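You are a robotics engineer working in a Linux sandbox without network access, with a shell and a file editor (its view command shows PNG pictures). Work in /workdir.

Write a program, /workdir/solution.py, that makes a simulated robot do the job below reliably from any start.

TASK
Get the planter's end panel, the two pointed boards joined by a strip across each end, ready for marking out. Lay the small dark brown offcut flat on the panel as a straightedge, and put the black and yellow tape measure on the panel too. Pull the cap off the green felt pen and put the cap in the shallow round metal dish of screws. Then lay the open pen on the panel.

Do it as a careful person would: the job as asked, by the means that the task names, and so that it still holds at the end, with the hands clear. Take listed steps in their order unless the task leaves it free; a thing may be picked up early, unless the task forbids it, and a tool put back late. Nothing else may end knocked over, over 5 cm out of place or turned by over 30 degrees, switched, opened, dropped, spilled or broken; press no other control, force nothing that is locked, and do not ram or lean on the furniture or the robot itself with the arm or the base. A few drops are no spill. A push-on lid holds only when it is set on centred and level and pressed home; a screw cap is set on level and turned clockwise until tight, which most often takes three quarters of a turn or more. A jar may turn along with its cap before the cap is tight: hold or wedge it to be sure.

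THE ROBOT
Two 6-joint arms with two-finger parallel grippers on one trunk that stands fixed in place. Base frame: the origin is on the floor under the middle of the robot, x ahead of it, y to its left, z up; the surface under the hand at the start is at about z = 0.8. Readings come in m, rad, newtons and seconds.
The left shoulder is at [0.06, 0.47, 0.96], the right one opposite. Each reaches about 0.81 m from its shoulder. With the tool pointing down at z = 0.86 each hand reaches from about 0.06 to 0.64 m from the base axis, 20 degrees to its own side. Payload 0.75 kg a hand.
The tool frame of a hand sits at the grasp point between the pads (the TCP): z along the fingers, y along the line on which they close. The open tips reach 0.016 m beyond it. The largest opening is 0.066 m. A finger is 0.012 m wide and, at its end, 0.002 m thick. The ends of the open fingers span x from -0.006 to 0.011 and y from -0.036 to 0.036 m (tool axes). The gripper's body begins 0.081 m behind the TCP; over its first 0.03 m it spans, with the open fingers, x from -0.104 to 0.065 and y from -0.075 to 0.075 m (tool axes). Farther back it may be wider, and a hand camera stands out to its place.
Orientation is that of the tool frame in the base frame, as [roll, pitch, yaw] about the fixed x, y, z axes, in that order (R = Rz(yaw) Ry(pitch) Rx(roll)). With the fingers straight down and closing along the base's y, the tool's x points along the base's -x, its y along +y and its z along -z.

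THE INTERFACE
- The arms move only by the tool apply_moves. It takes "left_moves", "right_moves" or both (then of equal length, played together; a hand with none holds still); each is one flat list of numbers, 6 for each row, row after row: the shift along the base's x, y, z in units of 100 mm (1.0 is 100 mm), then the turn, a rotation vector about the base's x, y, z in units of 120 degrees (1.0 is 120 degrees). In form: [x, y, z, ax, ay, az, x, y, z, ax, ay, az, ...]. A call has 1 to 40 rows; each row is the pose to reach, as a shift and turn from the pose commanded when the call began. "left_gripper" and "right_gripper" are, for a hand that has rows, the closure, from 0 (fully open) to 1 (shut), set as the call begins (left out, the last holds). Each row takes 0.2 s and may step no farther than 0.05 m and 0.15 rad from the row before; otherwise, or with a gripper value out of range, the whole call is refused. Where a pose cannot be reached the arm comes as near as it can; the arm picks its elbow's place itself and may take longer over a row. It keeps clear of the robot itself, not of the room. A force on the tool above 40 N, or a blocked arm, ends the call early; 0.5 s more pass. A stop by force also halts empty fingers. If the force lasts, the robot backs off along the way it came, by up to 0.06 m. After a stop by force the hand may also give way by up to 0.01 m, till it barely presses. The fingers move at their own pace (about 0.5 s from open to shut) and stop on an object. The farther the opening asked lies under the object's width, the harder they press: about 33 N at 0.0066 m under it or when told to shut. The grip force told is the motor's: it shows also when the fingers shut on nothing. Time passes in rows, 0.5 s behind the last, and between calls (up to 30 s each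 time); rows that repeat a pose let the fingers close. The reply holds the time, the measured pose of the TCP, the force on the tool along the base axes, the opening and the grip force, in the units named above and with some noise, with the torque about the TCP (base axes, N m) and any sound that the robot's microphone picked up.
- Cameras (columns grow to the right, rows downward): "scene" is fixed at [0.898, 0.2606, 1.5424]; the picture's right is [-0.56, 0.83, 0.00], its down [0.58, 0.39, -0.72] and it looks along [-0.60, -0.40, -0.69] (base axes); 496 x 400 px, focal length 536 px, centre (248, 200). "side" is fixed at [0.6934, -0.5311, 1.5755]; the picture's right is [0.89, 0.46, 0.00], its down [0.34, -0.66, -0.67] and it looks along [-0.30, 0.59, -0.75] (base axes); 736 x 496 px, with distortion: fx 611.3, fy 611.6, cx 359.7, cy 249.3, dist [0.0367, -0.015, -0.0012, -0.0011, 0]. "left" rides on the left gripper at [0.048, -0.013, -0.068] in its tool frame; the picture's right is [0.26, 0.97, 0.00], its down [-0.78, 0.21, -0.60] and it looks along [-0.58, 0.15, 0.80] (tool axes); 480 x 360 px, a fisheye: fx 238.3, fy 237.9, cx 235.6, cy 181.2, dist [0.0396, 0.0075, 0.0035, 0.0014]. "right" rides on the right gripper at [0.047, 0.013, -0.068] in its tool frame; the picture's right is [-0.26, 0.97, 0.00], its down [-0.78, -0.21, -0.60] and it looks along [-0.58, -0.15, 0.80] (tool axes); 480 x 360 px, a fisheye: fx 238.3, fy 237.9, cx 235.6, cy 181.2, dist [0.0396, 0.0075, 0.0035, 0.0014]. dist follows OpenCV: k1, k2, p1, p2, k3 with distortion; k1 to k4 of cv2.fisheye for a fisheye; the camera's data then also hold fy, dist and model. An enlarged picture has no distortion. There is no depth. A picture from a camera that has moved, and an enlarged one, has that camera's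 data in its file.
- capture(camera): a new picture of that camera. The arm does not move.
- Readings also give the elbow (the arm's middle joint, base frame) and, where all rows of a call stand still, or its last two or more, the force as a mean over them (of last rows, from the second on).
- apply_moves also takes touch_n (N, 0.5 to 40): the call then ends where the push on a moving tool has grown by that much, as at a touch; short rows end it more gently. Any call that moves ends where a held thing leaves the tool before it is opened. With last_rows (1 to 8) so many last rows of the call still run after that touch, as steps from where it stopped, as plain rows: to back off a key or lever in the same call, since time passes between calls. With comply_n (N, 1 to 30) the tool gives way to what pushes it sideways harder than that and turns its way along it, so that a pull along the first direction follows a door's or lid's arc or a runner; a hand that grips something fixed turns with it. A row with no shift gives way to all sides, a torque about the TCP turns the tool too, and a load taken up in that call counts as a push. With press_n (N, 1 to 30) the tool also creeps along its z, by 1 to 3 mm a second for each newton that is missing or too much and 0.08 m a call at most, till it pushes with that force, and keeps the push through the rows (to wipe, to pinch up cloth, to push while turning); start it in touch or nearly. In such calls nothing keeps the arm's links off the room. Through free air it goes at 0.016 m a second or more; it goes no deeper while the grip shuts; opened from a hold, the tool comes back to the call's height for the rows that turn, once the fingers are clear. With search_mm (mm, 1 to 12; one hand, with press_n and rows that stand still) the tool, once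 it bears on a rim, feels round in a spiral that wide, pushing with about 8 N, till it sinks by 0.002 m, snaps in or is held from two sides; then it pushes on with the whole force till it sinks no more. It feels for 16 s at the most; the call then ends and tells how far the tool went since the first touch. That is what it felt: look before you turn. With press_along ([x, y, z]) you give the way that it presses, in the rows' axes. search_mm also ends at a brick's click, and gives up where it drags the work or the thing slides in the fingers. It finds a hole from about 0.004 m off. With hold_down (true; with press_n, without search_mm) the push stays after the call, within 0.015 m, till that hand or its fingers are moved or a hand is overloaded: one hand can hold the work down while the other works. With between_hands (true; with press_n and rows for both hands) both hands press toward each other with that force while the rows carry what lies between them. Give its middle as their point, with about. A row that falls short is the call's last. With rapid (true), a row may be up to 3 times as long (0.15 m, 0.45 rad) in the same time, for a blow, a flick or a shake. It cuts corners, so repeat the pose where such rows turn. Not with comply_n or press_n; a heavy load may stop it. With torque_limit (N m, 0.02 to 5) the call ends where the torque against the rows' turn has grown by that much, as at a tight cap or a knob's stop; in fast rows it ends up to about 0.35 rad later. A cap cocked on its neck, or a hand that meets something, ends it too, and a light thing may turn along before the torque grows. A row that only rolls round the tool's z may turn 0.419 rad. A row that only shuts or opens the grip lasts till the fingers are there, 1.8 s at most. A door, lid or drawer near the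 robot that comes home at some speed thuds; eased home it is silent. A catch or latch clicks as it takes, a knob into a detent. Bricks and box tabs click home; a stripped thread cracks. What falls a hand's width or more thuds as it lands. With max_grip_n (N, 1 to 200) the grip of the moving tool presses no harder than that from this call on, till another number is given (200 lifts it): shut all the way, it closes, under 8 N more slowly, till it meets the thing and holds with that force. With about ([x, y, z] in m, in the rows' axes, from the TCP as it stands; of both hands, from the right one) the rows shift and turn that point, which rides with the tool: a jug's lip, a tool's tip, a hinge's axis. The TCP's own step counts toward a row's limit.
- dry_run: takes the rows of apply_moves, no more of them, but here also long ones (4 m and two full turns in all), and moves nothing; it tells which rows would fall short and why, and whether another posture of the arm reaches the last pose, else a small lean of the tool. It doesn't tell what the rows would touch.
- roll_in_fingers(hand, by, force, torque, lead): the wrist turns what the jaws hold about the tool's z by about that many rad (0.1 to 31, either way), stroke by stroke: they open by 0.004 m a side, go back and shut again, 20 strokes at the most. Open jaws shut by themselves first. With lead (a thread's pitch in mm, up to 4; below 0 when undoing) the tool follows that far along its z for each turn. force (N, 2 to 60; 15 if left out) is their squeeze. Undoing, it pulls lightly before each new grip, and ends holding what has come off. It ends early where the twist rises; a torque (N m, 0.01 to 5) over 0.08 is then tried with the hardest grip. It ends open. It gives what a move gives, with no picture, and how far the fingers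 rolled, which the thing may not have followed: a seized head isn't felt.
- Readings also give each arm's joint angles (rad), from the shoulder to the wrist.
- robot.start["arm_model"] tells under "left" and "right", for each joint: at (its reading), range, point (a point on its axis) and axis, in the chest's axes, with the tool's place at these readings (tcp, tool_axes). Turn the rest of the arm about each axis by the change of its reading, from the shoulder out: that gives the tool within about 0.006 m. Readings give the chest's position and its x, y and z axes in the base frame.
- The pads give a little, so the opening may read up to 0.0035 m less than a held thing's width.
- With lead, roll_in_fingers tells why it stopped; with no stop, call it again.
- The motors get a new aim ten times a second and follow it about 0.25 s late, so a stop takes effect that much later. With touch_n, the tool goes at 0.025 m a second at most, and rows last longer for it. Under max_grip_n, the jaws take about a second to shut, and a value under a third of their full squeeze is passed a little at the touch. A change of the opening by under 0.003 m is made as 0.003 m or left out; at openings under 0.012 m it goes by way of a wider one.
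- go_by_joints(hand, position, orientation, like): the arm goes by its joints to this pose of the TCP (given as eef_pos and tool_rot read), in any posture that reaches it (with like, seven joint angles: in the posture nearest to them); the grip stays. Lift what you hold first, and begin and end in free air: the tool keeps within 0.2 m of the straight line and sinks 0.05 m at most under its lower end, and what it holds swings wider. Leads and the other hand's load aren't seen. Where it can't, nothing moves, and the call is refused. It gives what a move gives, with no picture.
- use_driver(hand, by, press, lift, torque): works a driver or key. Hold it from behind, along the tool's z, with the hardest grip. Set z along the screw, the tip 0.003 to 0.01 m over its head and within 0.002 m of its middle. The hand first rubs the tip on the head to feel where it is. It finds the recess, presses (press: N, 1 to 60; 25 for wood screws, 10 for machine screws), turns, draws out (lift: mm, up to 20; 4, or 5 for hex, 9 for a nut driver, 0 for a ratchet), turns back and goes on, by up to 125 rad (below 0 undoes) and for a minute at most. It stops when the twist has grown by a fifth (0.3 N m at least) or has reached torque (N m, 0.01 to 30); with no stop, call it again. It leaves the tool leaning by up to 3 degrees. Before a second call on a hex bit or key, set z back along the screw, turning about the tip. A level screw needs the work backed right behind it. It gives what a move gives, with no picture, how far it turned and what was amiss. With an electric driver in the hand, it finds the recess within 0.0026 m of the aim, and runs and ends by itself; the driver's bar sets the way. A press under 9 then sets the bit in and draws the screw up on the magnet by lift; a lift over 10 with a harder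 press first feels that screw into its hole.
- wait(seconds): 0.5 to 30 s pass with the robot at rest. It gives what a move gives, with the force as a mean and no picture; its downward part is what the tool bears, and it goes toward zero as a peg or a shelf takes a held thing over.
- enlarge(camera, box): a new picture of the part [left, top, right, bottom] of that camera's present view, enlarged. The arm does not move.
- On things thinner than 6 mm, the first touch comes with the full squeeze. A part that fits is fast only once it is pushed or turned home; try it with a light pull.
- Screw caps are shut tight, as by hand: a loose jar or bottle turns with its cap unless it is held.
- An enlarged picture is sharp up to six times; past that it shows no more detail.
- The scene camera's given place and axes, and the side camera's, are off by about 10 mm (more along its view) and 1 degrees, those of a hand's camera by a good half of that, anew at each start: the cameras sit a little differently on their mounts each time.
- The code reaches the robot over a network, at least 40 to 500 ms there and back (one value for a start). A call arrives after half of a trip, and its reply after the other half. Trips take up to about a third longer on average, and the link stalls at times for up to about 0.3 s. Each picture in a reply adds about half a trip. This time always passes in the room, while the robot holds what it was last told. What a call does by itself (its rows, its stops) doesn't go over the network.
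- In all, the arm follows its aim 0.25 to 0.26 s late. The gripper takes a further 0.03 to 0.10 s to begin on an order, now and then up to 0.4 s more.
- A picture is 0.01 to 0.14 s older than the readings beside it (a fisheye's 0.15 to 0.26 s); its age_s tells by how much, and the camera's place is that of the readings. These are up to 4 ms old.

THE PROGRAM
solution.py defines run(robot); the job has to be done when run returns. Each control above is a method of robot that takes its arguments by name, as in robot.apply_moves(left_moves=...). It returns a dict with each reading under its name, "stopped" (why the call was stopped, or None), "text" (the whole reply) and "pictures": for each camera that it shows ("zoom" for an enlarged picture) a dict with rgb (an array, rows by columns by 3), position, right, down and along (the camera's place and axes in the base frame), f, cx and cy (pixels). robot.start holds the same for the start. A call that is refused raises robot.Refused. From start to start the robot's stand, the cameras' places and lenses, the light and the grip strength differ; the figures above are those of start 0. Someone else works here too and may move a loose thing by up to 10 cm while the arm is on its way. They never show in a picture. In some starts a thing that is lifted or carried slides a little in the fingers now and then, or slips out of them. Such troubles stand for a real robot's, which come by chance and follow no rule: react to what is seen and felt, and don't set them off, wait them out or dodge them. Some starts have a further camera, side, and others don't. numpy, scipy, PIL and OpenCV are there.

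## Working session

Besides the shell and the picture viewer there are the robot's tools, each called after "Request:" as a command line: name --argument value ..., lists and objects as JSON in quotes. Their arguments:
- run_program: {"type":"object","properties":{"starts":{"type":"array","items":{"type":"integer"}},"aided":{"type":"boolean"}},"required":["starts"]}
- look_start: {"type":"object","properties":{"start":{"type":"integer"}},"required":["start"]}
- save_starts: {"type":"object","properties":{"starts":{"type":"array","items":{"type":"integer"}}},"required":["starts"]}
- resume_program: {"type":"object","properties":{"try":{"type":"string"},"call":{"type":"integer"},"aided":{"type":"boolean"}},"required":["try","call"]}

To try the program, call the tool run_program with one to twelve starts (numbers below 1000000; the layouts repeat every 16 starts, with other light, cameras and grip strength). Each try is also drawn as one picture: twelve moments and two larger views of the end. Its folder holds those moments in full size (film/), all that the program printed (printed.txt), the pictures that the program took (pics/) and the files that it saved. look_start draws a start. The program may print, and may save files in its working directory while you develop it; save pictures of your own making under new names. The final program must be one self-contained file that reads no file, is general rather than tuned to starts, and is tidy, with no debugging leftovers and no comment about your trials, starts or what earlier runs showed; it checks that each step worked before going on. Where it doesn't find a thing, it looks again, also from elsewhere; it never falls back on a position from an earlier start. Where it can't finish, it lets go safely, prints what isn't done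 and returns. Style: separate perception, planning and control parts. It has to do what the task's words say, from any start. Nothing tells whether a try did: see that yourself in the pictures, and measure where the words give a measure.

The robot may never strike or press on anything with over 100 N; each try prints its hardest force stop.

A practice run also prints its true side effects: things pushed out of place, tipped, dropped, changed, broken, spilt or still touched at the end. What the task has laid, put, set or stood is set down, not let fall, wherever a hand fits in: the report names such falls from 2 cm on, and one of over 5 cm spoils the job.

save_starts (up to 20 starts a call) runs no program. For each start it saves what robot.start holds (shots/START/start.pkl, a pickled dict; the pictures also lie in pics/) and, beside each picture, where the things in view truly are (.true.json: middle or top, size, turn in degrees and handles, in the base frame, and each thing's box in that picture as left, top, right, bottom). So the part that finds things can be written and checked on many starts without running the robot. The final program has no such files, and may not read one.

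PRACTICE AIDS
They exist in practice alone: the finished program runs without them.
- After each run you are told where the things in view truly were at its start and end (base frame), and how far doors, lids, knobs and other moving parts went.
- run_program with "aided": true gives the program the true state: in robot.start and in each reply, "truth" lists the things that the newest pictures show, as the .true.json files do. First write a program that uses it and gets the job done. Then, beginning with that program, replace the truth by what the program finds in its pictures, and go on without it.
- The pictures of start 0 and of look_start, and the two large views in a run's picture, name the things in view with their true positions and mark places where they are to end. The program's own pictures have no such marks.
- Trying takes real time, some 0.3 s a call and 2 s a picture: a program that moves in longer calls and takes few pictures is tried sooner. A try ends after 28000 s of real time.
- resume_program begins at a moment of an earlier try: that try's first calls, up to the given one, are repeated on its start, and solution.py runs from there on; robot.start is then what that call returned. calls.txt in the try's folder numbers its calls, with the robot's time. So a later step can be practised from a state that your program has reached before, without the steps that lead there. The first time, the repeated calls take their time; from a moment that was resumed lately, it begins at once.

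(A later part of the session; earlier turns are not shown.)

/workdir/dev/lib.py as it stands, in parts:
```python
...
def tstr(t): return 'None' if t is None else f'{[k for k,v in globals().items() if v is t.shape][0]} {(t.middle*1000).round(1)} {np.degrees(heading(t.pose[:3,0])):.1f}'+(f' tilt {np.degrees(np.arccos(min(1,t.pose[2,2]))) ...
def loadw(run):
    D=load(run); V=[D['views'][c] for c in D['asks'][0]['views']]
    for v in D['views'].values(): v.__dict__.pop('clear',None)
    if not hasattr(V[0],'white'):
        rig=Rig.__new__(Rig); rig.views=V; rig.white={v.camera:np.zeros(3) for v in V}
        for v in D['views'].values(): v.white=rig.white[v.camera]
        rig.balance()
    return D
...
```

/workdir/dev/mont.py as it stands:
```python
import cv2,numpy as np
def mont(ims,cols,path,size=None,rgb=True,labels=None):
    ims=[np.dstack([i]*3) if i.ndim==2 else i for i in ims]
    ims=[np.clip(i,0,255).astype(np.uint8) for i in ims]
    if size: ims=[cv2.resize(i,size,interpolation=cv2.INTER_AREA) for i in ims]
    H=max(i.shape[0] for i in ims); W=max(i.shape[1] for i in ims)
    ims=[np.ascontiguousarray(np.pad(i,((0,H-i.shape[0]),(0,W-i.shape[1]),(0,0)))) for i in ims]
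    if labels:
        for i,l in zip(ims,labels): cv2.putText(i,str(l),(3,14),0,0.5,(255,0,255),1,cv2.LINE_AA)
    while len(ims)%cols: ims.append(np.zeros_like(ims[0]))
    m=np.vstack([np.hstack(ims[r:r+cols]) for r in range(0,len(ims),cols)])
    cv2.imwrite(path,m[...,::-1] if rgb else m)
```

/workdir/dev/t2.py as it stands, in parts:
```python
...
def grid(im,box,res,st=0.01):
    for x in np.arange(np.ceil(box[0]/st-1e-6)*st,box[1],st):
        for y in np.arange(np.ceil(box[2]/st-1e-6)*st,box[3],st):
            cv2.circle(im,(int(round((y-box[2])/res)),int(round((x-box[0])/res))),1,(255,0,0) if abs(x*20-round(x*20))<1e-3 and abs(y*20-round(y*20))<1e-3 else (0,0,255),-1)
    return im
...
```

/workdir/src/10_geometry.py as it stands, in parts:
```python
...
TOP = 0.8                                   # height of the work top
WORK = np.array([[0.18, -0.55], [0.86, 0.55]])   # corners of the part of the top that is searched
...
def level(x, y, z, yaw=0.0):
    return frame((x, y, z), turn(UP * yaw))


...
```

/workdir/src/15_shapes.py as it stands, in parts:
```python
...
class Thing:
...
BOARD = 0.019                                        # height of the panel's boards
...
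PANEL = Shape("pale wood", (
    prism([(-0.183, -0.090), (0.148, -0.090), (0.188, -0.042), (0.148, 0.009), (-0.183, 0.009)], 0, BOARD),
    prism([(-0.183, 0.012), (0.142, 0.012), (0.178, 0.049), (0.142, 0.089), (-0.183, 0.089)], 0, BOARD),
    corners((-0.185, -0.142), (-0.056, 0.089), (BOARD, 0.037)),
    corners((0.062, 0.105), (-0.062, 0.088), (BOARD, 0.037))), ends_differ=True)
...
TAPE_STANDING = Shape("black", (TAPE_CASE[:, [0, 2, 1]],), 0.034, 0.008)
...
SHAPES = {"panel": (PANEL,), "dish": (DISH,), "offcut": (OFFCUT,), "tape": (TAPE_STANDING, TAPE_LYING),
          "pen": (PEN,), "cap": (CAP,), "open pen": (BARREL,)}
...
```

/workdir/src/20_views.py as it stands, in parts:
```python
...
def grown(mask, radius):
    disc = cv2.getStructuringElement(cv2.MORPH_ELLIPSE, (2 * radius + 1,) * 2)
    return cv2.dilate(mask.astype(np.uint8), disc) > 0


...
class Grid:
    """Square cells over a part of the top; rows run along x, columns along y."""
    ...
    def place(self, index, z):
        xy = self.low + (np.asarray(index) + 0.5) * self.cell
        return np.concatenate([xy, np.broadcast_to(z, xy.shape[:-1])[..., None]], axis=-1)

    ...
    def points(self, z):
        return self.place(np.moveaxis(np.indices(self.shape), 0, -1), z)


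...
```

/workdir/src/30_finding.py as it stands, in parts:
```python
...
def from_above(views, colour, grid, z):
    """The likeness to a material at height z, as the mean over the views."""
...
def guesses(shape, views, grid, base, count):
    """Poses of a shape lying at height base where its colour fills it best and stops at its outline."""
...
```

```bash
cd /workdir && cat src/40_planning.py src/60_motion.py src/70_job.py
```

```text
# ======================================================================================
# Planning
# ======================================================================================

HOVER = 0.045               # a hand comes to a grasp or a place from this far above
CLEAR = 0.012               # height kept over everything on the way
PULL = 0.045                # how far the cap is drawn off
TAKE_AT = 0.042             # where the second hand holds the pen
LEANS = (0, 10, 18, 25, 30, 35, 40)
MARGINS = ((0.008, 0), (0.004, 2), (0.002, 4))      # room left round obstacles, and the cost of so little
HOMES = {"offcut": (-0.02, 0.054), "tape": (0.052, -0.060), "open pen": (-0.015, -0.008)}   # from the bay's middle


class Terrain:
    """The height of everything on the top, with each solid widened by a margin."""

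    GRID = Grid(WORK[0] - 0.15, WORK[1] + 0.15, 0.001)

    def __init__(self, solids, margin):
        self.height = np.full(self.GRID.shape, TOP, np.float32)
        for solid in sorted(solids, key=lambda solid: solid[:, 2].max()):
            outline = (solid[:, None, :2] + ring(margin, 12)).reshape(-1, 2)
            cells = np.round(self.GRID.index(outline)[:, ::-1]).astype(np.int32)
            cv2.fillConvexPoly(self.height, cv2.convexHull(cells), float(solid[:, 2].max()))

    def gap(self, points):
        """How far the lowest of these points is over what lies under it."""
        cells = np.clip(np.round(self.GRID.index(points)).astype(int), 0, np.array(self.GRID.shape) - 1)
        return float((points[:, 2] - self.height[cells[:, 0], cells[:, 1]]).min())


@dataclass(frozen=True, eq=False)
class Move:
    """A hand's pose for taking or leaving a thing, and how far its fingers are open there."""
    hand: str
    pose: np.ndarray
    opening: float
    cost: float = 0.0


def strain(arm, pose):
    """How awkward a pose is for an arm: its stretch, the twist of its wrist, and a wrist that is nearly straight."""
    x, y, z = carry(pose, arm.wrist) - arm.shoulder
    stretch, bearing = math.hypot(x, y, z) / arm.span, math.atan2(y, x)
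    twist = abs(wrapped(heading(-pose[:3, 0]) - bearing))
    if stretch > 0.955 or twist > 2.7 or math.hypot(x, y) < 0.17:
        return np.inf
    slope = math.acos(stretch) - math.atan2(z, math.hypot(x, y))
    out, aside, up = pose[:3, 2] @ turn(UP * bearing)
    bend = 0.6 * abs(aside) - out * math.sin(slope) - up * math.cos(slope)
    if bend < 0.15:
        return np.inf
    return (max(stretch - 0.82, 0) / 0.08) ** 2 + (twist / 1.8) ** 4 + (max(0.4 - bend, 0) / 0.15) ** 2


def reaches(arm, *poses):
    return all(arm.joints_for(shifted(pose, UP * rise)) is not None for pose in poses for rise in (0, HOVER))


def cheapest(options):
    """What goes with the finite costs among (cost, ...) tuples, the cheapest first."""
    return sorted((option for option in options if option[0] < np.inf), key=lambda option: option[0])


def gripping(thing, spot, facing, lean):
    """The tool's pose that closes across a thing at a spot along it, facing along it or against it."""
    axes = pointing(np.degrees(heading(thing.pose[:3, 0] * facing)), lean)
    lowest = (hand_parts(0)[0] @ axes[2]).min()
    return frame(carry(thing.pose, [spot, 0, 0]) - UP * (thing.shape.bite + lowest), axes)


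def held_in(tool, thing):
    """The thing in the tool's axes once the fingers have squared and centred it."""
    pose = inverse(tool) @ thing.pose
    spot = carry(pose, [thing.shape.spot, 0, 0]) * [1, 0, 1]
    along = unit(pose[:3, 0] * [1, 0, 1])
    across = np.array([0, -np.sign(along[0]), 0])
    return Thing(thing.shape, frame(spot - along * thing.shape.spot, np.c_[along, across, np.cross(along, across)]))


def panel_places(panel, name, shape):
    """Places (cost, pose) that lie wholly on the boards between the strips, square with the panel."""
    away = 1 if panel.pose[0, 0] > 0 else -1
    home = BAY.mean(axis=0) + away * np.array(HOMES[name])
    places = []
    for quarter in range(4):
        outline = carry(level(0, 0, 0, quarter * np.pi / 2), shape.points)[:, :2]
        low, high = BAY[0] - outline.min(axis=0) + 0.01, BAY[1] - outline.max(axis=0) - 0.01
        for x, y in itertools.product(*[np.linspace(a, b, int((b - a) / 0.012) + 2) for a, b in zip(low, high)]):
            cost = (np.hypot(x - home[0], y - home[1]) / 0.025) ** 2 + 3 * (quarter % 2)
            places.append((cost, panel.pose @ level(x, y, BOARD + shape.rest, quarter * np.pi / 2)))
    return places


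def dish_places(dish, screws):
    """Places (cost, pose) for the cap in the dish, the farther from the screws the better."""
    places = []
    for angle, radius, facing in itertools.product(np.radians(np.arange(0, 360, 10)), (0.0245, 0.012, 0), (1, -1)):
        pose = level(*dish.middle, angle) @ level(radius, 0, SCREWS_TOP + CAP.rest, facing * np.pi / 2)
        near = np.abs(carry(inverse(pose), screws)[:, :2]) - [0.0185, 0]
        crowd = np.exp(-(np.linalg.norm(np.maximum(near, 0), axis=1) / 0.008) ** 2).sum()
        places.append((100 * crowd / max(len(screws), 1), pose))
    return places


def plan_place(arm, held, places, solids):
    """The best way for this hand to leave what it holds at one of the places, or None."""
    tools = [(cost, pose, pose @ inverse(held.pose)) for cost, pose in places]
    options = cheapest((cost + strain(arm, tool), pose, tool) for cost, pose, tool in tools)
    opening, moves = min(held.shape.width + (0.005 if held.shape is CAP else 0.009), WIDEST), []
    for margin, risk in MARGINS:
        terrain = Terrain(solids, margin)
        for cost, pose, tool in options:
            if terrain.gap(carry(pose, held.shape.underside)) < -0.002:
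                continue
            rise = max(-terrain.gap(carry(tool, hand_points(opening))), 0)
            if rise < held.shape.bite and reaches(arm, tool):
                moves.append(Move(arm.hand, shifted(tool, UP * rise), opening, cost + risk))
                break
    return min(moves, key=lambda move: move.cost, default=None)


def plan_grasp(arms, thing, solids, sequel, leans=LEANS, facings=(1, -1)):
    """The best way to take a thing. sequel(arm, held) is the cost of what follows, infinite if it cannot."""
    tools = [(arm, lean, gripping(thing, thing.shape.spot, facing, lean))
             for arm in arms for facing in facings for lean in leans]
    options = cheapest((strain(arm, tool) + (lean / 30) ** 2, arm, tool) for arm, lean, tool in tools)
    options = cheapest((cost + sequel(arm, held_in(tool, thing)), arm, tool) for cost, arm, tool in options)
    moves = []
    for (margin, risk), spare in zip(MARGINS, (0.022, 0.014, 0.008)):
        terrain, opening = Terrain(solids, margin), min(thing.shape.width + spare, WIDEST)
        for cost, arm, tool in options:
            rise = max(-terrain.gap(carry(tool, hand_points(opening))), 0)
            if rise < thing.shape.bite - 0.002 and reaches(arm, tool):
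                moves.append(Move(arm.hand, shifted(tool, UP * rise), opening, cost + risk))
                break
    return min(moves, key=lambda move: move.cost, default=None)


def taking(pen):
    """The second hand's pose on the barrel of a pen that is held out."""
    return gripping(Thing(BARREL, pen.pose), TAKE_AT, -1, 35)


def plan_handover(giver, taker, held, near, solids):
    """The pose in which one hand holds the pen out to the other, low and close to `near`, or None."""
    options, steps = [], np.arange(-0.21, 0.22, 0.03)
    towards = heading(taker.shoulder - giver.shoulder)
    for dx, dy, swing, roll in itertools.product(steps, steps, (-0.6, -0.3, 0, 0.3, 0.6), (0, -0.4, 0.4)):
        pen = level(near[0] + dx, near[1] + dy, TOP + 0.042, towards + swing) @ frame(rotation=turn([roll, 0, 0]))
        give = pen @ inverse(held.pose)
        cost = strain(giver, give) + (np.hypot(dx, dy) / 0.05) ** 2 + abs(roll)
        if cost < np.inf:
            take = taking(Thing(PEN, pen))
            options.append((cost + strain(taker, take), pen, give, take))
    terrain, shut, wide = Terrain(solids, 0.01), hand_points(CAP.width), hand_points(0.04)
    for _, pen, give, take in cheapest(options):
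        drawn = shifted(give, -PULL * pen[:3, 0])
        points = [carry(give, shut), carry(take, wide), carry(drawn, shut), carry(pen, PEN.underside)]
        if terrain.gap(np.concatenate(points)) > CLEAR and KDTree(points[0]).query(points[1])[0].min() > 0.03 \
                and reaches(giver, give, drawn) and reaches(taker, take):
            return give
    return None


def plan_viewpoint(arm, point, swing, solids):
    """A pose from which the hand's camera sees a point well, or None."""
    terrain = Terrain(solids, 0.02)
    for lean, distance in itertools.product((0, 10, 20, 30, 40), (0.21, 0.28)):
        axes = pointing(np.degrees(heading(point - arm.shoulder)) + swing, lean)
        pose = frame(point - axes @ (distance * unit(np.array([-0.42, 0, 1])) + arm.camera[:3, 3]), axes)
        if strain(arm, pose) < 3 and terrain.gap(carry(pose, hand_points(WIDEST))) > CLEAR and reaches(arm, pose):
            return pose
    return None


def straight_way(arm, joints, target, step):
    """Poses on the straight line to target, turned as an even change of the joints would turn the tool."""
    start, goal = arm.true_pose(joints), arm.joints_for(target)
    if goal is None:
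        raise Failure(f"the {arm.hand} hand cannot reach its goal")
    shift = (target - start)[:3, 3]
    swing = max(angle_between(start, target), np.abs(goal - joints).max())
    count = int(1.3 * max(np.linalg.norm(shift) / step, swing / 0.11)) + 1
    times = np.arange(1, count + 1) / count
    times -= 0.3 * np.sin(2 * np.pi * times) / (2 * np.pi)
    return [arm.within_reach(frame(start[:3, 3] + t * shift, arm.true_pose(joints + t * (goal - joints))[:3, :3]))
            for t in times]


def travelling_height(way, points, solids):
    """The least height of the TCP at which these points of the tool clear everything along the way."""
    terrain = Terrain(solids, 0.012)
    return max(pose[2, 3] + CLEAR - terrain.gap(carry(pose, points)) for pose in way)


# ======================================================================================
# Control: moving and looking
# ======================================================================================

class Body:
    """The robot, driven in true poses through the calibration."""

    def __init__(self, robot):
        self.robot, self.state = robot, robot.start
        self.rig = Rig(robot.start)
        self.arms = self.rig.arms
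        self.lead = {hand: np.zeros(6) for hand in HANDS}
        self.held = {}

    def joints(self, hand):
        arm = self.arms[hand]
        rough = np.array(self.state[hand + "_joint angles"])[arm.JOINTS]
        fine = arm.solve(arm.read_pose(self.state), rough)
        return rough if fine is None else fine

    def pose(self, hand):
        return self.arms[hand].true_pose(self.joints(hand))

    def width(self, hand):
        return self.state[hand + "_width"]

    def rest(self, seconds=0.5):
        self.state = self.robot.wait(seconds=seconds)

    def view(self, camera, picture):
        view = self.rig.view(camera, picture, self.joints(camera) if camera in HANDS else None)
        view.robot = {hand: robot_parts(self.arms[hand], self.joints(hand), self.width(hand)) for hand in HANDS}
        view.loads = [solid for hand, (_, held) in self.held.items() for solid in held.moved(self.pose(hand)).solids]
        return view

    def look(self, camera):
        if camera in HANDS:
            self.rest(0.7)
        return self.view(camera, self.robot.capture(camera=camera)["pictures"][camera])

    def zooms(self, point, radius):
        """Enlarged pictures of the ball round point from those fixed cameras that have it in view."""
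        views = []
        for camera in self.rig.fixed:
            whole = self.rig.view(camera, self.robot.start["pictures"][camera])
            middle, size = whole.project(point), np.array(whole.rgb.shape[1::-1])
            if whole.shows(middle):
                half = max(radius / whole.grain(point), size[1] / 12)
                box = np.r_[np.maximum(middle - half, 0), np.minimum(middle + half, size)].astype(int).tolist()
                views.append(self.view(camera, self.robot.enlarge(camera=camera, box=box)["pictures"]["zoom"]))
        return views

    def play(self, hand, path, **options):
        """Runs through joint readings, each joint aimed ahead by what friction and weight take from it."""
        arm, lead, last = self.arms[hand], self.lead[hand], self.joints(hand)
        origin, rows = arm.chain(last + lead + arm.friction(last)[1])[0], [np.zeros(6)]
        for joints in path:
            slack, sag = arm.friction(joints)
            lead, last = np.clip(lead + 12 * (joints - last), -slack, slack), joints
            aim = arm.chain(joints + lead + sag)[0]
            row = np.r_[(aim - origin)[:3, 3], turn_of(aim[:3, :3] @ origin[:3, :3].T)]
            count = int(max(np.linalg.norm((row - rows[-1]).reshape(2, 3), axis=1) / [0.048, 0.145])) + 1
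            rows += list(np.linspace(rows[-1], row, count + 1)[1:])
        rows = np.array(rows[1:] + rows[-1:]) / np.repeat([0.1, np.radians(120)], 3)
        try:
            self.state = self.robot.apply_moves(**{hand + "_moves": rows.ravel().tolist()}, **options)
        except self.robot.Refused as refusal:
            raise Failure(f"a move of the {hand} hand was refused: {refusal}") from refusal
        if self.state["stopped"]:
            self.lead[hand] = np.zeros(6)
            raise Failure(f"the {hand} hand was stopped: {self.state['stopped']}")
        self.lead[hand] = np.clip(lead + last - self.joints(hand), -slack, slack)

    def follow(self, hand, poses):
        path = [self.joints(hand)]
        for pose in poses:
            path.append(self.arms[hand].joints_for(pose, path[-1]))
            if path[-1] is None:
                raise Failure(f"the {hand} hand has no way to its goal")
        self.play(hand, path[1:])

    def move(self, hand, target, step=0.03, within=0.003):
        """Takes the hand straight to target and corrects it until it is within that distance."""
        way = straight_way(self.arms[hand], self.joints(hand), target, step)
        for first in range(0, len(way), 18):
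            self.follow(hand, way[first:first + 18])
        for _ in range(4):
            pose = self.pose(hand)
            miss = np.linalg.norm((target - pose)[:3, 3])
            if miss > 0.04:
                raise Failure(f"the {hand} hand fell short of its goal")
            if miss < within and angle_between(pose, target) < 8 * within:
                break
            self.follow(hand, way[-1:])

    def raise_by(self, hand, rise, step=0.012):
        self.move(hand, self.arms[hand].within_reach(shifted(self.pose(hand), UP * rise)), step, 0.005)

    def lower(self, hand, target, beyond=0.0):
        """Lets the hand down from over target, step by step, until it meets something or is `beyond` past it."""
        floor = target[2, 3] - beyond
        if self.pose(hand)[2, 3] > target[2, 3] + 0.024:
            self.move(hand, shifted(target, UP * 0.02), 0.01, 0.004)
        free, stalls = [], 0
        for _ in range(20):
            height = self.pose(hand)[2, 3]
            if height < floor + 0.0008:
                break
            step = min(0.004 if height > target[2, 3] + 0.006 else 0.0025, height - floor)
            self.follow(hand, [shifted(target, UP * (height - step - target[2, 3]))])
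            push = self.state[hand + "_ft_force"][2]
            if height - self.pose(hand)[2, 3] > 0.5 * step:
                free, stalls = free + [push], 0
            else:
                stalls += 1
            if stalls and push > np.median(free[-4:] or [8.0]) + 4 or stalls == 4 or push > 22:
                break
        return self.pose(hand)[2, 3] - target[2, 3]

    def grip(self, hand, opening):
        self.play(hand, [self.joints(hand)], **{hand + "_gripper": float(np.clip(1 - opening / WIDEST, 0, 1))})
        return self.width(hand)


# ======================================================================================
# Control: the job
# ======================================================================================

PARK = (0.30, 0.50, 1.05)
WAIT = (0.42, 0.36)
SURVEY = [(0.44, 0.32, 1.02, 0, 0), (0.48, 0.22, 0.96, 70, 0), (0.38, 0.18, 0.96, 0, 28),
          (0.42, 0.10, 0.97, -90, 25), (0.45, 0.10, 0.98, -20, 0), (0.36, 0.26, 0.95, -80, -8)]
GOALS = {"offcut": "the offcut lying on the panel", "tape": "the tape measure on the panel",
         "cap": "the pen's cap in the dish", "open pen": "the open pen lying on the panel"}


def mirrored(hand, x, y, z, yaw=0.0, lean=0.0):
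    """A pose given for the left hand, for either hand."""
    return frame((x, SIDE[hand] * y, z), pointing(SIDE[hand] * yaw, lean))


def other_than(hand):
    return HANDS[1 - HANDS.index(hand)]


class Job:
    def __init__(self, robot):
        self.body, self.scene = Body(robot), Scene()
        self.held = self.body.held          # hand -> (name, thing in the tool's axes)
        self.unsure = set()                 # things that must be searched for before they are used
        self.laid = set()                   # things that a hand has set down in their place

    # ---- moving ----

    def free_hands(self):
        return [hand for hand in HANDS if hand not in self.held]

    def holder(self, name):
        return next((hand for hand, (held, _) in self.held.items() if held == name), None)

    def holds(self, hand, width):
        return -0.0045 < self.body.width(hand) - width < 0.004

    def check_holds(self):
        for hand, (name, thing) in self.held.items():
            if not self.holds(hand, thing.shape.width):
                raise Failure(f"the {name} has left the {hand} hand")

    def travel(self, hand, goal, within=0.003):
        """Up as far as needed, across, and down to the goal."""
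        body = self.body
        points, step = hand_points(round(body.width(hand), 3)), 0.035
        if hand in self.held:
            load = self.held[hand][1]
            points, step = np.r_[points, carry(load.pose, load.shape.underside)], 0.02
        way = [body.pose(hand)] + straight_way(body.arms[hand], body.joints(hand), goal, 0.015)
        height = travelling_height(way, points, self.scene.solids())
        near = np.linalg.norm((goal - way[0])[:2, 3]) < 0.01 and angle_between(goal, way[0]) < 0.15
        if not near and way[0][2, 3] < height - 0.004:
            body.raise_by(hand, height - way[0][2, 3])
        if not near and goal[2, 3] < height - 0.004:
            body.move(hand, body.arms[hand].within_reach(shifted(goal, UP * (height - goal[2, 3]))), step, 0.006)
            step = 0.012
        body.move(hand, goal, step, within)
        self.check_holds()

    def park(self, hand):
        pose = self.body.pose(hand)
        if hand in self.held:
            goal = frame((WAIT[0], SIDE[hand] * WAIT[1], pose[2, 3]), pose[:3, :3])
        else:
            goal = mirrored(hand, *PARK)
        if np.linalg.norm((goal - pose)[:3, 3]) > 0.04:
            self.travel(hand, goal, 0.02)

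    def make_room(self, hand, goal):
        other = other_than(hand)
        if other not in self.held or np.linalg.norm((self.body.pose(other) - goal)[:2, 3]) < 0.19:
            self.park(other)

    # ---- looking ----

    def survey(self):
        """Pictures of the whole top from the fixed cameras and the free hands."""
        for hand in HANDS:
            self.park(hand)
        for camera in self.body.rig.fixed:
            yield self.body.look(camera)
        for hand in self.free_hands():
            self.body.grip(hand, WIDEST)
            for pose in SURVEY:
                self.travel(hand, mirrored(hand, *pose), 0.02)
                yield self.body.look(hand)
            self.park(hand)

    def get_bearings(self):
        rig = self.body.rig
        for view in self.survey():
            seen = sum(other.camera == view.camera for other in rig.views)
            rig.add(view, 0.07 if seen < 3 else 0.03)
        if rig.polish() > 0.002:
            raise Failure("the cameras could not be brought to agree")
        for name in ("panel", "dish", "offcut", "tape", "pen"):
            thing = find(name, rig.views, self.scene)
            if thing is None:
                self.unsure.add(name)
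            else:
                self.scene.things[name] = thing
        self.scene.clutter = find_clutter(rig.views, self.scene)

    def look_at(self, point):
        """Pictures of a place from two sides by the hand best suited, and from the fixed cameras."""
        arms, solids, views = self.body.arms, self.scene.solids(), []
        for hand in sorted(HANDS, key=lambda hand: (hand in self.held, np.linalg.norm(arms[hand].shoulder - point))):
            poses = [plan_viewpoint(arms[hand], point, swing, solids) for swing in (-35, 35, 0)]
            for pose in [pose for pose in poses if pose is not None][:2]:
                self.make_room(hand, pose)
                self.travel(hand, pose, 0.01)
                if hand not in self.held and self.body.width(hand) < WIDEST - 0.005:
                    self.body.grip(hand, WIDEST)
                views.append(self.body.look(hand))
            if views:
                break
        return views + self.body.zooms(point, 0.2)

    def search(self, name):
        """Finds a thing anew: round its last known place, and failing that all over the top."""
        self.unsure.add(name)
        last, thing = self.scene.things.get(name), None
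        if last is not None:
            point = np.r_[last.middle[:2], TOP]
            thing = find(name, self.look_at(point), self.scene, point)
        if thing is None:
            thing = find(name, list(self.survey()), self.scene)
        if thing is None:
            raise Failure(f"the {name} cannot be found")
        self.scene.things[name] = thing
        self.unsure.discard(name)

    def check(self, name, hand):
        """Looks whether a thing is where it is thought to be; returns how far off that was."""
        before = self.scene.things[name]
        radius = max(0.09, 1.2 * np.abs(before.shape.points).max())
        thing = confirm(name, [self.body.look(hand)] + self.body.zooms(before.middle, radius), self.scene)
        if thing is None:
            self.search(name)
            return np.inf
        self.scene.things[name] = thing
        return distance_between(before, thing)

    # ---- handling ----

    def places(self, name, shape):
        if name in ("cap", "pen"):
            return dish_places(self.scene.things["dish"], self.scene.screws)
        return panel_places(self.scene.things["panel"], name, shape)

    def pick(self, name, sequel, **choices):
        body, scene = self.body, self.scene
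        for _ in range(4):
            thing = scene.things[name]
            grasp = plan_grasp([body.arms[hand] for hand in self.free_hands()], thing, scene.solids(name), sequel, **choices)
            if grasp is None:
                self.unsure.add(name)
                raise Failure(f"no hand can take the {name}")
            hand = grasp.hand
            self.make_room(hand, grasp.pose)
            self.travel(hand, shifted(grasp.pose, UP * HOVER))
            if self.check(name, hand) < 0.005:
                break
        else:
            raise Failure(f"the {name} is not seen clearly")
        target = scene.things[name].pose @ inverse(thing.pose) @ grasp.pose
        body.grip(hand, grasp.opening)
        self.unsure.add(name)
        self.laid.discard(name)
        short = body.lower(hand, target, 0.003 if thing.shape.width < 0.02 else 0)
        thing = confirm(name, [body.look(hand)], scene)
        if short > 0.005 or thing is None or distance_between(thing, scene.things[name]) > 0.008:
            raise Failure(f"the {hand} hand did not get round the {name}")
        body.grip(hand, 0)
        if not self.holds(hand, thing.shape.width):
            raise Failure(f"the {hand} hand missed the {name}")
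        self.held[hand] = (name, held_in(body.pose(hand), scene.things.pop(name)))
        self.unsure.discard(name)
        body.raise_by(hand, 0.022, 0.008)
        self.check_holds()

    def release(self, hand, opening):
        name, held = self.held.pop(hand)
        self.scene.things[name] = held.moved(self.body.pose(hand))
        self.unsure.add(name)
        self.body.grip(hand, opening)
        self.body.raise_by(hand, 0.02, 0.006)
        self.body.raise_by(hand, 0.035)

    def place(self, name):
        body, scene, hand = self.body, self.scene, self.holder(name)
        held, base = self.held[hand][1], "dish" if name == "cap" else "panel"
        for _ in range(4):
            move = plan_place(body.arms[hand], held, self.places(name, held.shape), scene.solids())
            if move is None:
                raise Failure(f"the {hand} hand cannot bring the {name} to the {base}")
            self.make_room(hand, move.pose)
            self.travel(hand, shifted(move.pose, UP * 0.03))
            if self.check(base, hand) < (0.002 if name == "cap" else 0.005):
                break
        else:
            raise Failure(f"the {base} is not seen clearly")
        body.lower(hand, move.pose, 0 if name == "cap" else 0.006)
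        self.check_holds()
        self.release(hand, move.opening)
        self.laid.add(name)
        self.search(name)

    def transfer(self, name):
        def sequel(arm, held):
            move = plan_place(arm, held, self.places(name, held.shape), self.scene.solids(name))
            return np.inf if move is None else move.cost

        if self.holder(name) is None:
            self.pick(name, sequel)
        self.place(name)

    def handover(self, giver, held):
        arms, things = self.body.arms, self.scene.things
        near = (things["dish"].middle + things["panel"].middle) / 2 - [0.09, 0, 0]
        return plan_handover(giver, arms[other_than(giver.hand)], held, near, self.scene.solids("pen"))

    def uncap(self):
        def sequel(arm, held):
            cap = Thing(CAP, held.pose @ level(CAP_AT, 0, 0))
            move = plan_place(arm, cap, self.places("cap", CAP), self.scene.solids("pen"))
            return np.inf if move is None or self.handover(arm, held) is None else move.cost

        body = self.body
        if self.holder("pen") is None:
            dish = self.scene.things["dish"]
            self.scene.screws = find_screws(self.look_at(dish.middle), dish)
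            self.pick("pen", sequel, leans=(25, 32), facings=(1,))
        giver = self.holder("pen")
        taker, held = other_than(giver), self.held[giver][1]
        give = self.handover(body.arms[giver], held)
        if give is None:
            raise Failure("the hands cannot meet at the pen")
        self.travel(giver, give)
        pen = held.moved(body.pose(giver))
        views = body.zooms(pen.middle, 0.1)
        body.grip(taker, 0.04)
        for offset in ((0, 0.045, -0.07), (0, 0, -0.045)):
            self.travel(taker, taking(pen) @ frame(offset))
            views.append(body.look(taker))
        pen = confirm_held(pen, views)
        if pen is None:
            raise Failure("the pen is not seen in the hand")
        body.move(taker, taking(pen), 0.008, 0.0015)
        body.grip(taker, 0)
        if not self.holds(taker, BARREL.width):
            raise Failure("the second hand missed the pen")
        self.check_holds()
        self.held[taker] = ("open pen", held_in(body.pose(taker), Thing(BARREL, pen.pose @ level(BARREL_AT, 0, 0))))
        self.held[giver] = ("cap", held_in(body.pose(giver), Thing(CAP, pen.pose @ level(CAP_AT, 0, 0))))
        body.move(giver, shifted(body.pose(giver), -PULL * pen.pose[:3, 0]), 0.004, 0.006)
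        self.check_holds()
        body.zooms(pen.middle, 0.1)

    # ---- the whole ----

    def is_done(self, name):
        return name in self.laid and name not in self.unsure and self.scene.in_place(name)

    def recover(self):
        """Notes what the hands have lost and takes the empty ones up and clear."""
        body = self.body
        body.rest(1.0)
        for hand, (name, held) in list(self.held.items()):
            if not self.holds(hand, held.shape.width):
                del self.held[hand]
                self.scene.things[name] = held.moved(body.pose(hand))
                self.unsure.add(name)
        for hand in self.free_hands():
            if body.pose(hand)[2, 3] < TOP + 0.09:
                if body.width(hand) > 0.003:
                    body.grip(hand, body.width(hand) + 0.008)
                body.raise_by(hand, TOP + 0.1 - body.pose(hand)[2, 3])

    def advance(self):
        """Does the next step; tells whether all is done."""
        known = set(self.scene.things) | self.unsure | {name for name, _ in self.held.values()}
        name = next((name for name in GOALS if not self.is_done(name)), None)
        wanted = "pen" if name == "cap" and "pen" in known else name
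        for needed in ("panel", "dish", wanted):
            if needed in self.unsure:
                self.search(needed)
                return False
        if wanted == "pen":
            self.uncap()
        elif name is not None:
            self.transfer(name)
        return name is None

    def work(self):
        self.get_bearings()
        failures = 0
        while failures < 8:
            try:
                if self.advance():
                    break
            except Failure as failure:
                print(f"{failure}; trying again")
                failures += 1
                self.recover()
        for hand in HANDS:
            self.park(hand)


def run(robot):
    Job(robot).work()
```

```bash
cd /workdir && cat dev/aided.py dev/rec.py dev/lib.py dev/c3.py; ls runs; ls runs/* | head -60
```

```text
# ---- dev: truth instead of perception
_NAMES={'panel':'planter end panel','dish':'screw dish','offcut':'dark offcut','tape':'tape measure','pen':'felt pen','open pen':'felt pen','cap':'pen cap'}
def _true(name,T):
    t=T.get(_NAMES[name])
    if t is None or 'centre' not in t: return None
    c=np.array(t['centre']); yaw=np.radians(t['yaw'])
    if name=='panel': return Thing(PANEL,level(c[0],c[1],TOP,yaw))
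    if name=='dish': return Thing(DISH,level(c[0],c[1],TOP,0))
    if name=='offcut': return Thing(OFFCUT,level(*c,yaw))
    if name=='tape': return Thing(TAPE_STANDING if t['tilt']<45 else TAPE_LYING,level(*c,yaw))
    yaw+=np.pi/2
    if name=='pen':
        if 'pen cap' in T: d=c-T['pen cap']['centre']; yaw=heading(d)
        return Thing(PEN,level(*c,yaw)@level(-BARREL_AT,0,0))
    return Thing(CAP if name=='cap' else BARREL,level(*c,yaw))
def _truth(views):
    T={}
    for v in views: T.update({t['name']:t for t in v.truth})
    return T
def find(name,views,scene,near=None): return _true(name,_truth(views))
def confirm(name,views,scene):
    t=_true(name,_truth(views))
    if t is None and len(views)==1: return scene.things[name]
    return t if t is not None and distance_between(t,scene.things[name])<0.02 else None
def confirm_held(pen,views):
    T=_truth(views); a,b=np.array(T['pen cap']['centre']),np.array(T['felt pen']['centre']); x=unit(b-a); y=unit(np.cross(UP,x))
    return Thing(PEN,frame(b-x*BARREL_AT,np.c_[x,y,np.cross(x,y)]))
def find_screws(views,dish): return dish.middle+corners(np.linspace(-.03,.03,13),np.linspace(-.015,.015,7),(0.008,))
def find_clutter(views,scene):
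    t=_truth(views).get('brown screw box')
    return [carry(level(*t['centre'],np.radians(t['yaw'])),corners((-.09,.09),(-.05,.1),(-.05,.07)))] if t else []


# ---- dev: recorder
import pickle as _pickle, sys as _sys, traceback as _tb, time as _time
_CALLS=[]; _VIEWS=[]; _ASKS=[]
class _Rec:
    def __init__(s,r): s._r=r; s.start=r.start; s.Refused=r.Refused
    def __getattr__(s,n):
        def f(**k):
            out=getattr(s._r,n)(**k); _CALLS.append((n,k,out))
            odd=[l for l in out['text'].split('\n') if not l.startswith(('time_s','left','right','chest')) and l.strip()]
            if n=='apply_moves' and (out.get('stopped') or odd): print('  !call',len(_CALLS),out.get('stopped'),' | '.join(odd)[:300])
            if len(_CALLS)>1500: raise RuntimeError('too many calls')
            return out
        return f
_view=Body.view
def _bview(s,camera,picture):
    v=_view(s,camera,picture); v.truth=_CALLS[-1][2].get('truth',[]); v.call=len(_CALLS); _VIEWS.append(v); return v
Body.view=_bview
def _tdump(t): return None if t is None else ([k for k,v in globals().items() if v is t.shape][0],t.pose)
def _tstr(t): return 'None' if t is None else f'{_tdump(t)[0]} {(t.middle*1000).round(1)} yaw {np.degrees(heading(t.pose[:3,0])):.1f} tilt {np.degrees(np.arccos(min(1,t.pose[2,2]))):.0f}'
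def _wrap_ask(fn):
    g=globals()[fn]
    def f(*a):
        t0=_time.process_time(); out=g(*a); views=[x for x in a if isinstance(x,list)][0]; sc=[x for x in a if isinstance(x,Scene)]
        _ASKS.append(dict(fn=fn,args=[_tdump(x) if isinstance(x,Thing) else x for x in a if not isinstance(x,(list,Scene))],views=[v.call for v in views],things={k:_tdump(t) for k,t in sc[0].things.items()} if sc else {},clutter=sc[0].clutter if sc else [],out=_tdump(out) if isinstance(out,Thing) else out))
        print(f'  [{len(_CALLS)}] #{len(_ASKS)-1} {fn}',a[0] if isinstance(a[0],str) else '',len(views),'->',_tstr(out) if isinstance(out,Thing) or out is None else len(out),f'{_time.process_time()-t0:.1f}s')
        return out
    globals()[fn]=f
for _fn in ('find','confirm','confirm_held','find_screws','find_clutter'): _wrap_ask(_fn)
def _wrap_m(cls,fn):
    g=getattr(cls,fn)
    def f(s,hand,*a,**k):
        n=len(_CALLS); out=g(s,hand,*a,**k); b=s if cls is Body else s.body; P=b.pose(hand)
        miss=f'miss {((P-a[0])[:3,3]*1000).round(1)} {np.degrees(angle_between(P,a[0])):.1f}deg' if a and isinstance(a[0],np.ndarray) else ''
        print(f'[{len(_CALLS)}] {fn} {hand} {(P[:3,3]*1000).round(0)} yaw {np.degrees(heading(-P[:3,0])):.0f} lean {np.degrees(np.arccos(-P[2,2])):.0f} {miss} n={len(_CALLS)-n} F={b.state[hand+"_ft_force"]} w={b.width(hand)} t={b.state["time_s"]}')
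        return out
    setattr(cls,fn,f)
for _c,_fn in ((Body,'lower'),(Body,'grip'),(Body,'move')): _wrap_m(_c,_fn)
_run=run
def run(robot):
    out=_sys.stdout; log=open('log.txt','w',buffering=1)
    class Tee:
        def write(s,x):
            log.write(x)
            if 'trying again' in x or 'ot done' in x: out.write(x[:120]+'\n')
        def flush(s): pass
    _sys.stdout=Tee(); np.set_printoptions(suppress=True,linewidth=200)
    try: _run(_Rec(robot))
    except Exception: log.write(_tb.format_exc()); out.write(_tb.format_exc()[-600:])
    finally:
        _sys.stdout=out
        _pickle.dump(dict(start={k:v for k,v in robot.start.items() if k!='pictures'},calls=[(n,k,{a:b for a,b in r.items() if a!='pictures'}) for n,k,r in _CALLS],views={v.call:{k:x for k,x in v.__dict__.items() if not isinstance(x,np.ndarray) or x.ndim<2 or k in('rgb','pose','told')} for v in _VIEWS},asks=_ASKS),open('rec.pkl','wb'))
import sys,pickle,time,glob,json
sys.path.insert(0,'/workdir/dev')
for _f in sorted(glob.glob('/workdir/src/[0-9]*.py')): exec(compile(open(_f).read(),_f,'exec'))
from mont import mont
np.set_printoptions(suppress=True,linewidth=200,precision=1)
def undict(d):
    v=View.__new__(View); v.__dict__.update(d); return v
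def load(run):
    D=pickle.load(open(f'/workdir/runs/{run}/rec.pkl','rb')); D['views']={k:undict(v) for k,v in D['views'].items()}; return D
def thing(t): return None if t is None else Thing(globals()[t[0]],t[1])
_s=open('/workdir/dev/aided.py').read(); exec(_s[:_s.index('def find(')])
def tstr(t): return 'None' if t is None else f'{[k for k,v in globals().items() if v is t.shape][0]} {(t.middle*1000).round(1)} {np.degrees(heading(t.pose[:3,0])):.1f}'+(f' tilt {np.degrees(np.arccos(min(1,t.pose[2,2]))):.0f}' if t.pose[2,2]<0.9995 else '')
def loadw(run):
    D=load(run); V=[D['views'][c] for c in D['asks'][0]['views']]
    for v in D['views'].values(): v.__dict__.pop('clear',None)
    if not hasattr(V[0],'white'):
        rig=Rig.__new__(Rig); rig.views=V; rig.white={v.camera:np.zeros(3) for v in V}
        for v in D['views'].values(): v.white=rig.white[v.camera]
        rig.balance()
    return D
def draw(t,v,size=None,pad=40):
    im=v.rgb.copy(); im[v.clear<.5]=im[v.clear<.5]*0.6+np.array([0,0,90]); px=v.project(edges_of(t,v.eye)[0]); lo=np.clip(px.min(0)-pad,0,[400,300]).astype(int); hi=np.maximum(px.max(0)+pad,lo+30).astype(int)
    im=im[lo[1]:hi[1],lo[0]:hi[0]]; k=min(320/im.shape[1],240/im.shape[0]); im=cv2.resize(im,None,fx=k,fy=k)
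    for p in (px-lo+.5)*k-.5: cv2.circle(im,tuple(np.round(p).astype(int)),0,(255,0,255),-1)
    return im
RUNS=['008_start0']+[f'009_start{s}' for s in (1,2,3,4,6,7,9)]
from lib import *
np.set_printoptions(precision=2)
G=Grid(WORK[0],WORK[1],0.002); ims=[]
for run in sys.argv[1:]:
    D=loadw(run); V=[D['views'][c] for c in D['asks'][0]['views']]; T=_truth(V)
    for n in ('panel','dish','offcut','tape','pen'):
        sh=SHAPES[n][0]; t0=time.time(); gs=guesses(sh,V,G,TOP,4); t1=time.time(); tr=_true(n,T); out=[]
        if run==sys.argv[1] or run==sys.argv[-1]: ims.append(from_above(V,sh.colour,G,TOP+0.012)[::-1,::-1]*255)
        for g in gs:
            W=best_views(g,V); f=fit(g,W,RESTING); s=support(f,W)
            out.append(f'{((f.middle-tr.middle)[:2]*1000).round(0)} {np.degrees(heading(f.pose[:3,0])):.0f} s{s[:,:2].mean(0) if len(s) else 0}')
        print(run[-6:],n,f'{t1-t0:.1f} {time.time()-t1:.1f}',' | '.join(out))
mont(ims,5,'/tmp/a.png',size=(385,238))
002_start0
003_start0
004_start0
004_start1
004_start5
005_start13
006_start0
006_start13
007_start1
007_start2
008_start0
009_start1
009_start2
009_start3
009_start4
009_start6
009_start7
009_start8
009_start9
runs/002_start0:
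calls.txt
film
film.png
pics
printed.txt
solution.py

runs/003_start0:
calls.txt
film
film.png
pics
printed.txt
solution.py

runs/004_start0:
calls.txt
film
film.png
log.pkl
pics
printed.txt
solution.py

runs/004_start1:
calls.txt
film
film.png
log.pkl
pics
printed.txt
solution.py

runs/004_start5:
calls.txt
film
film.png
log.pkl
pics
printed.txt
solution.py

runs/005_start13:
calls.pkl
calls.txt
film
film.png
log.txt
pics
printed.txt
shots.pkl
solution.py

runs/006_start0:
calls.pkl
calls.txt
film
film.png
log.txt
```

```bash
cd /workdir/dev && cat >> lib.py <<'E'
truth_of=_truth; true_thing=_true
E
sed -i 's/_truth(/truth_of(/; s/_true(/true_thing(/' c3.py && timeout 500 python c3.py 008_start0 009_start3 009_start9; cat mont.py
```

```text
start0 panel 1.6 0.9 [159. 446.] 176 s[0.2  0.33] | [203. 443.] 175 s[0.25 0.44] | [221. 467.] -20 s[0.12 0.51] | [180. 482.] 161 s[0.13 0.41]
start0 dish 0.6 0.6 [ 2. -1.] 1 s[0.77 0.62] | [ 2. -1.] -2 s[0.77 0.62] | [-258. -746.] -0 s[0.23 0.56] | [  9. -21.] 2 s[0.28 0.77]
start0 offcut 0.8 0.5 [ 2. -1.] 90 s[0.88 0.74] | [300. 261.] 155 s[0.2  0.25] | [249.  66.] 3 s[0.36 0.23] | [228. 143.] 162 s[0.26 0.33]
start0 tape 0.6 0.4 [-251. -148.] 93 s[0.08 0.92] | [-260.  775.] 90 s[0.45 0.75] | [-245.  -30.] 89 s[0.15 0.75] | [-252.  670.] 92 s[0.24 0.81]
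start0 pen 0.7 0.3 [ 1. -1.] -1 s[0.88 0.94]
start3 panel 1.6 0.6 [229. 204.] -18 s[0.19 0.54] | [191. 226.] 140 s[0.14 0.48] | [161. 248.] 139 s[0.14 0.44] | [ 1. -3.] 1 s[0.38 0.73]
start3 dish 0.4 0.2 [ 1. -1.] -0 s[0.72 0.6 ] | [-274.  258.] 0 s[0.12 0.36] | [-274. -762.] 1 s[0.17 0.3 ] | [-273.  210.] 1 s[0.1  0.25]
start3 offcut 0.7 0.3 [ 1. -0.] 90 s[0.84 0.71] | [246.  58.] 65 s[0.34 0.32] | [231.  66.] 5 s[0.33 0.24] | [117. 334.] 81 s[0.23 0.29]
start3 tape 0.6 0.1 [-256. -266.] 90 s[0.3  0.94] | [-247.  522.] 90 s[0.14 0.82] | [-257. -187.] 92 s[0.17 0.96] | [-247.  -57.] 91 s[0.13 0.7 ]
start3 pen 0.7 0.1 [ 1. -0.] -0 s[0.88 0.92]
start9 panel 1.6 0.9 [171. 448.] 176 s[0.18 0.3 ] | [159. 449.] 176 s[0.16 0.28] | [199. 446.] 176 s[0.2  0.35] | [238. 439.] -4 s[0.23 0.44]
start9 dish 0.4 0.6 [2. 1.] 2 s[0.74 0.6 ] | [ 5. -6.] 2 s[0.39 0.71] | [-241. -494.] 0 s[0.09 0.28] | [ 334. -153.] -1 s[0.22 0.21]
start9 offcut 0.7 0.5 [2. 2.] 90 s[0.86 0.76] | [-308. -598.] 90 s[0.42 0.55] | [-308. -559.] 90 s[0.29 0.35] | [-308. -538.] 90 s[0.31 0.34]
start9 tape 0.6 0.4 [-245.  -16.] 90 s[0.19 0.57] | [-245.    1.] 90 s[0.2  0.62] | [-245.  730.] 91 s[0.14 0.76] | [-246.  518.] 89 s[0.12 0.77]
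start9 pen 0.6 0.4 [1. 2.] -1 s[0.85 0.87]
import cv2,numpy as np
def mont(ims,cols,path,size=None,rgb=True,labels=None):
    ims=[np.dstack([i]*3) if i.ndim==2 else i for i in ims]
    ims=[np.clip(i,0,255).astype(np.uint8) for i in ims]
    if size: ims=[cv2.resize(i,size,interpolation=cv2.INTER_AREA) for i in ims]
    H=max(i.shape[0] for i in ims); W=max(i.shape[1] for i in ims)
    ims=[np.ascontiguousarray(np.pad(i,((0,H-i.shape[0]),(0,W-i.shape[1]),(0,0)))) for i in ims]
    if labels:
        for i,l in zip(ims,labels): cv2.putText(i,str(l),(3,14),0,0.5,(255,0,255),1,cv2.LINE_AA)
    while len(ims)%cols: ims.append(np.zeros_like(ims[0]))
    m=np.vstack([np.hstack(ims[r:r+cols]) for r in range(0,len(ims),cols)])
    cv2.imwrite(path,m[...,::-1] if rgb else m)
```

View /workdir/start0/pics/000_scene.png

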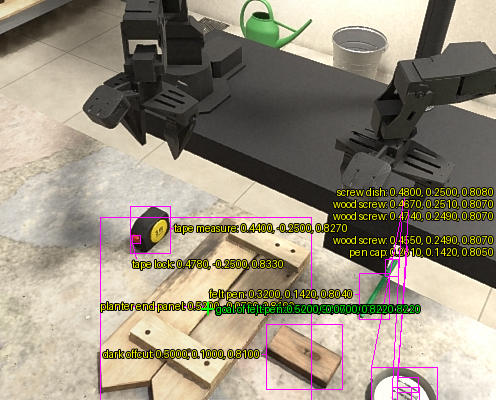

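View /tmp/a.png

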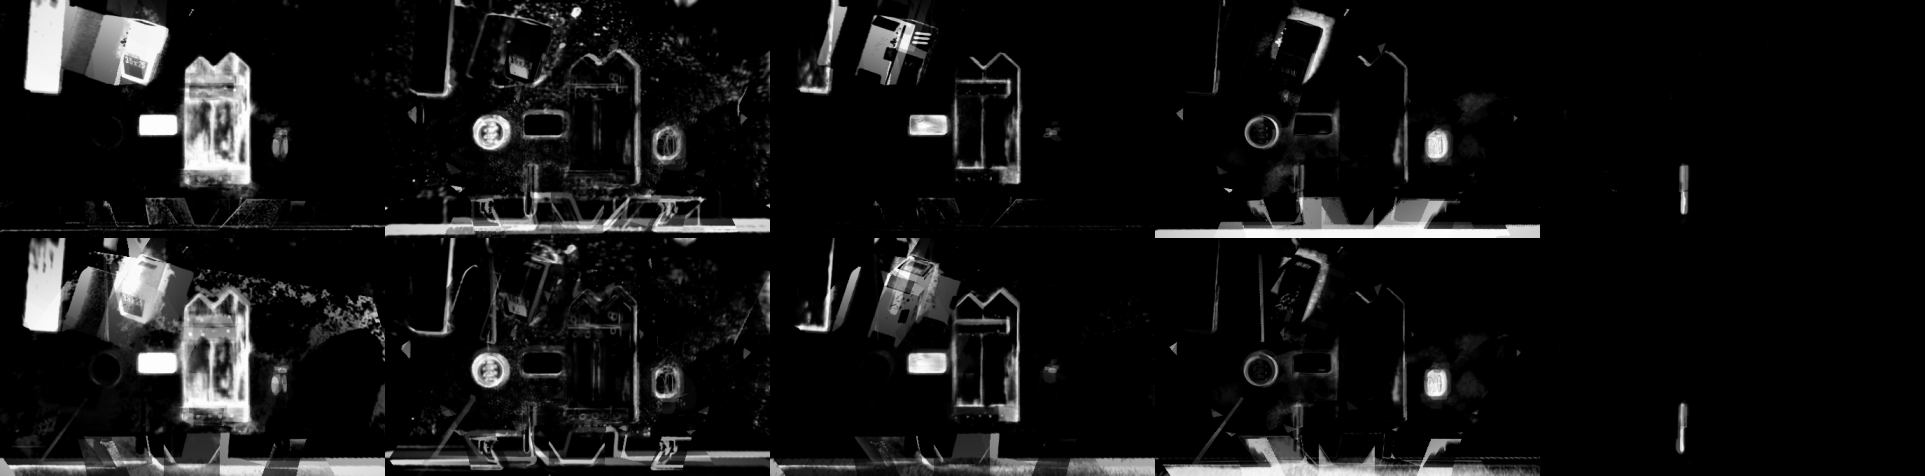

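```bash
cd /workdir/dev && cat > c4.py <<'E'
from lib import *
np.set_printoptions(precision=2)
G=Grid(WORK[0],WORK[1],0.002)
D=loadw('008_start0'); V=[D['views'][c] for c in D['asks'][0]['views']]; T=truth_of(V)
for n in ('panel','tape'):
    sh=SHAPES[n][0]; gs=guesses(sh,V,G,TOP,12); print(tstr(true_thing(n,T)),[tstr(g) for g in gs])
print(G.shape, T['planter end panel'])
E
python c4.py
```

```text
PANEL [520. -70. 800.] 0.0 ['PANEL [677. 381. 800.] 176.0', 'PANEL [723. 377. 800.] 176.0', 'PANEL [743. 395. 800.] -20.0', 'PANEL [705. 409. 800.] 160.0', 'PANEL [525. -83. 800.] 4.0', 'PANEL [439. -21. 800.] -100.0', 'PANEL [739. 167. 800.] 160.0', 'PANEL [443.  -3. 800.] 80.0', 'PANEL [533. -61. 800.] -8.0', 'PANEL [423.   1. 800.] 76.0', 'PANEL [421. -17. 800.] -104.0', 'PANEL [505. -59. 800.] 172.0']
TAPE_STANDING [ 440. -250.  827.] 0.0 ['TAPE_STANDING [ 197.  -393.   826.8] 94.7', 'TAPE_STANDING [195.  515.  826.8] 94.7', 'TAPE_STANDING [ 197.  -279.   826.8] 85.3', 'TAPE_STANDING [197.  419.  826.8] 94.7', 'TAPE_STANDING [199.  263.  826.8] 85.3', 'TAPE_STANDING [ 441.  -247.   826.8] 0.0', 'TAPE_STANDING [807.   93.  826.8] 75.8', 'TAPE_STANDING [813.  111.  826.8] 75.8', 'TAPE_STANDING [801.   71.  826.8] 75.8', 'TAPE_STANDING [197.  127.  826.8] 94.7', 'TAPE_STANDING [197.  -41.  826.8] 94.7', 'TAPE_STANDING [ 207.  -531.   826.8] 0.0']
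(np.int64(340), np.int64(550)) {'name': 'planter end panel', 'centre': [0.52, -0.07, 0.819], 'size': [0.373, 0.179, 0.036], 'yaw': 0.0, 'tilt': 0, 'foot_top_z': [0.8, 0.837]}
```

```bash
cd /workdir/dev && cat > c4.py <<'E'
from lib import *
np.set_printoptions(precision=2)
G=grid=Grid(WORK[0],WORK[1],0.002)
D=loadw('008_start0'); V=[D['views'][c] for c in D['asks'][0]['views']]; T=truth_of(V)
ims=[]
for shape,z in ((PANEL,BOARD),(TAPE_STANDING,0.027)):
    seen=from_above(V,shape.colour,G,TOP+z); print(seen.max())
    reach = np.linalg.norm(shape.points[:, :2], axis=1).max()
    half, rim = int(reach / grid.cell) + 8, 6
    inside = np.zeros((2 * half + 1,) * 2, np.uint8)
    for solid in Thing(shape, level(0, 0, 0, 0)).solids:
        cv2.fillConvexPoly(inside, cv2.convexHull(np.round(solid[:, 1::-1] / grid.cell + half).astype(np.int32)), 1)
    round_it = grown(inside, rim) & (inside == 0)
    kernel = (inside / inside.sum() - round_it / round_it.sum()).astype(np.float32)
    sc=cv2.filter2D(seen, -1, kernel, borderType=cv2.BORDER_CONSTANT); print(sc.max(),G.place(np.unravel_index(sc.argmax(),sc.shape),0),inside.sum(),round_it.sum())
    ims+=[seen*255,inside*255+round_it*100,sc*255]
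mont(ims,3,'/tmp/a.png')
E
python c4.py
```

```text
0.99620336
0.38116166 [0.76 0.39 0.  ] 15621 3422
0.99627113
0.47532475 [ 0.44 -0.25  0.  ] 665 744
```

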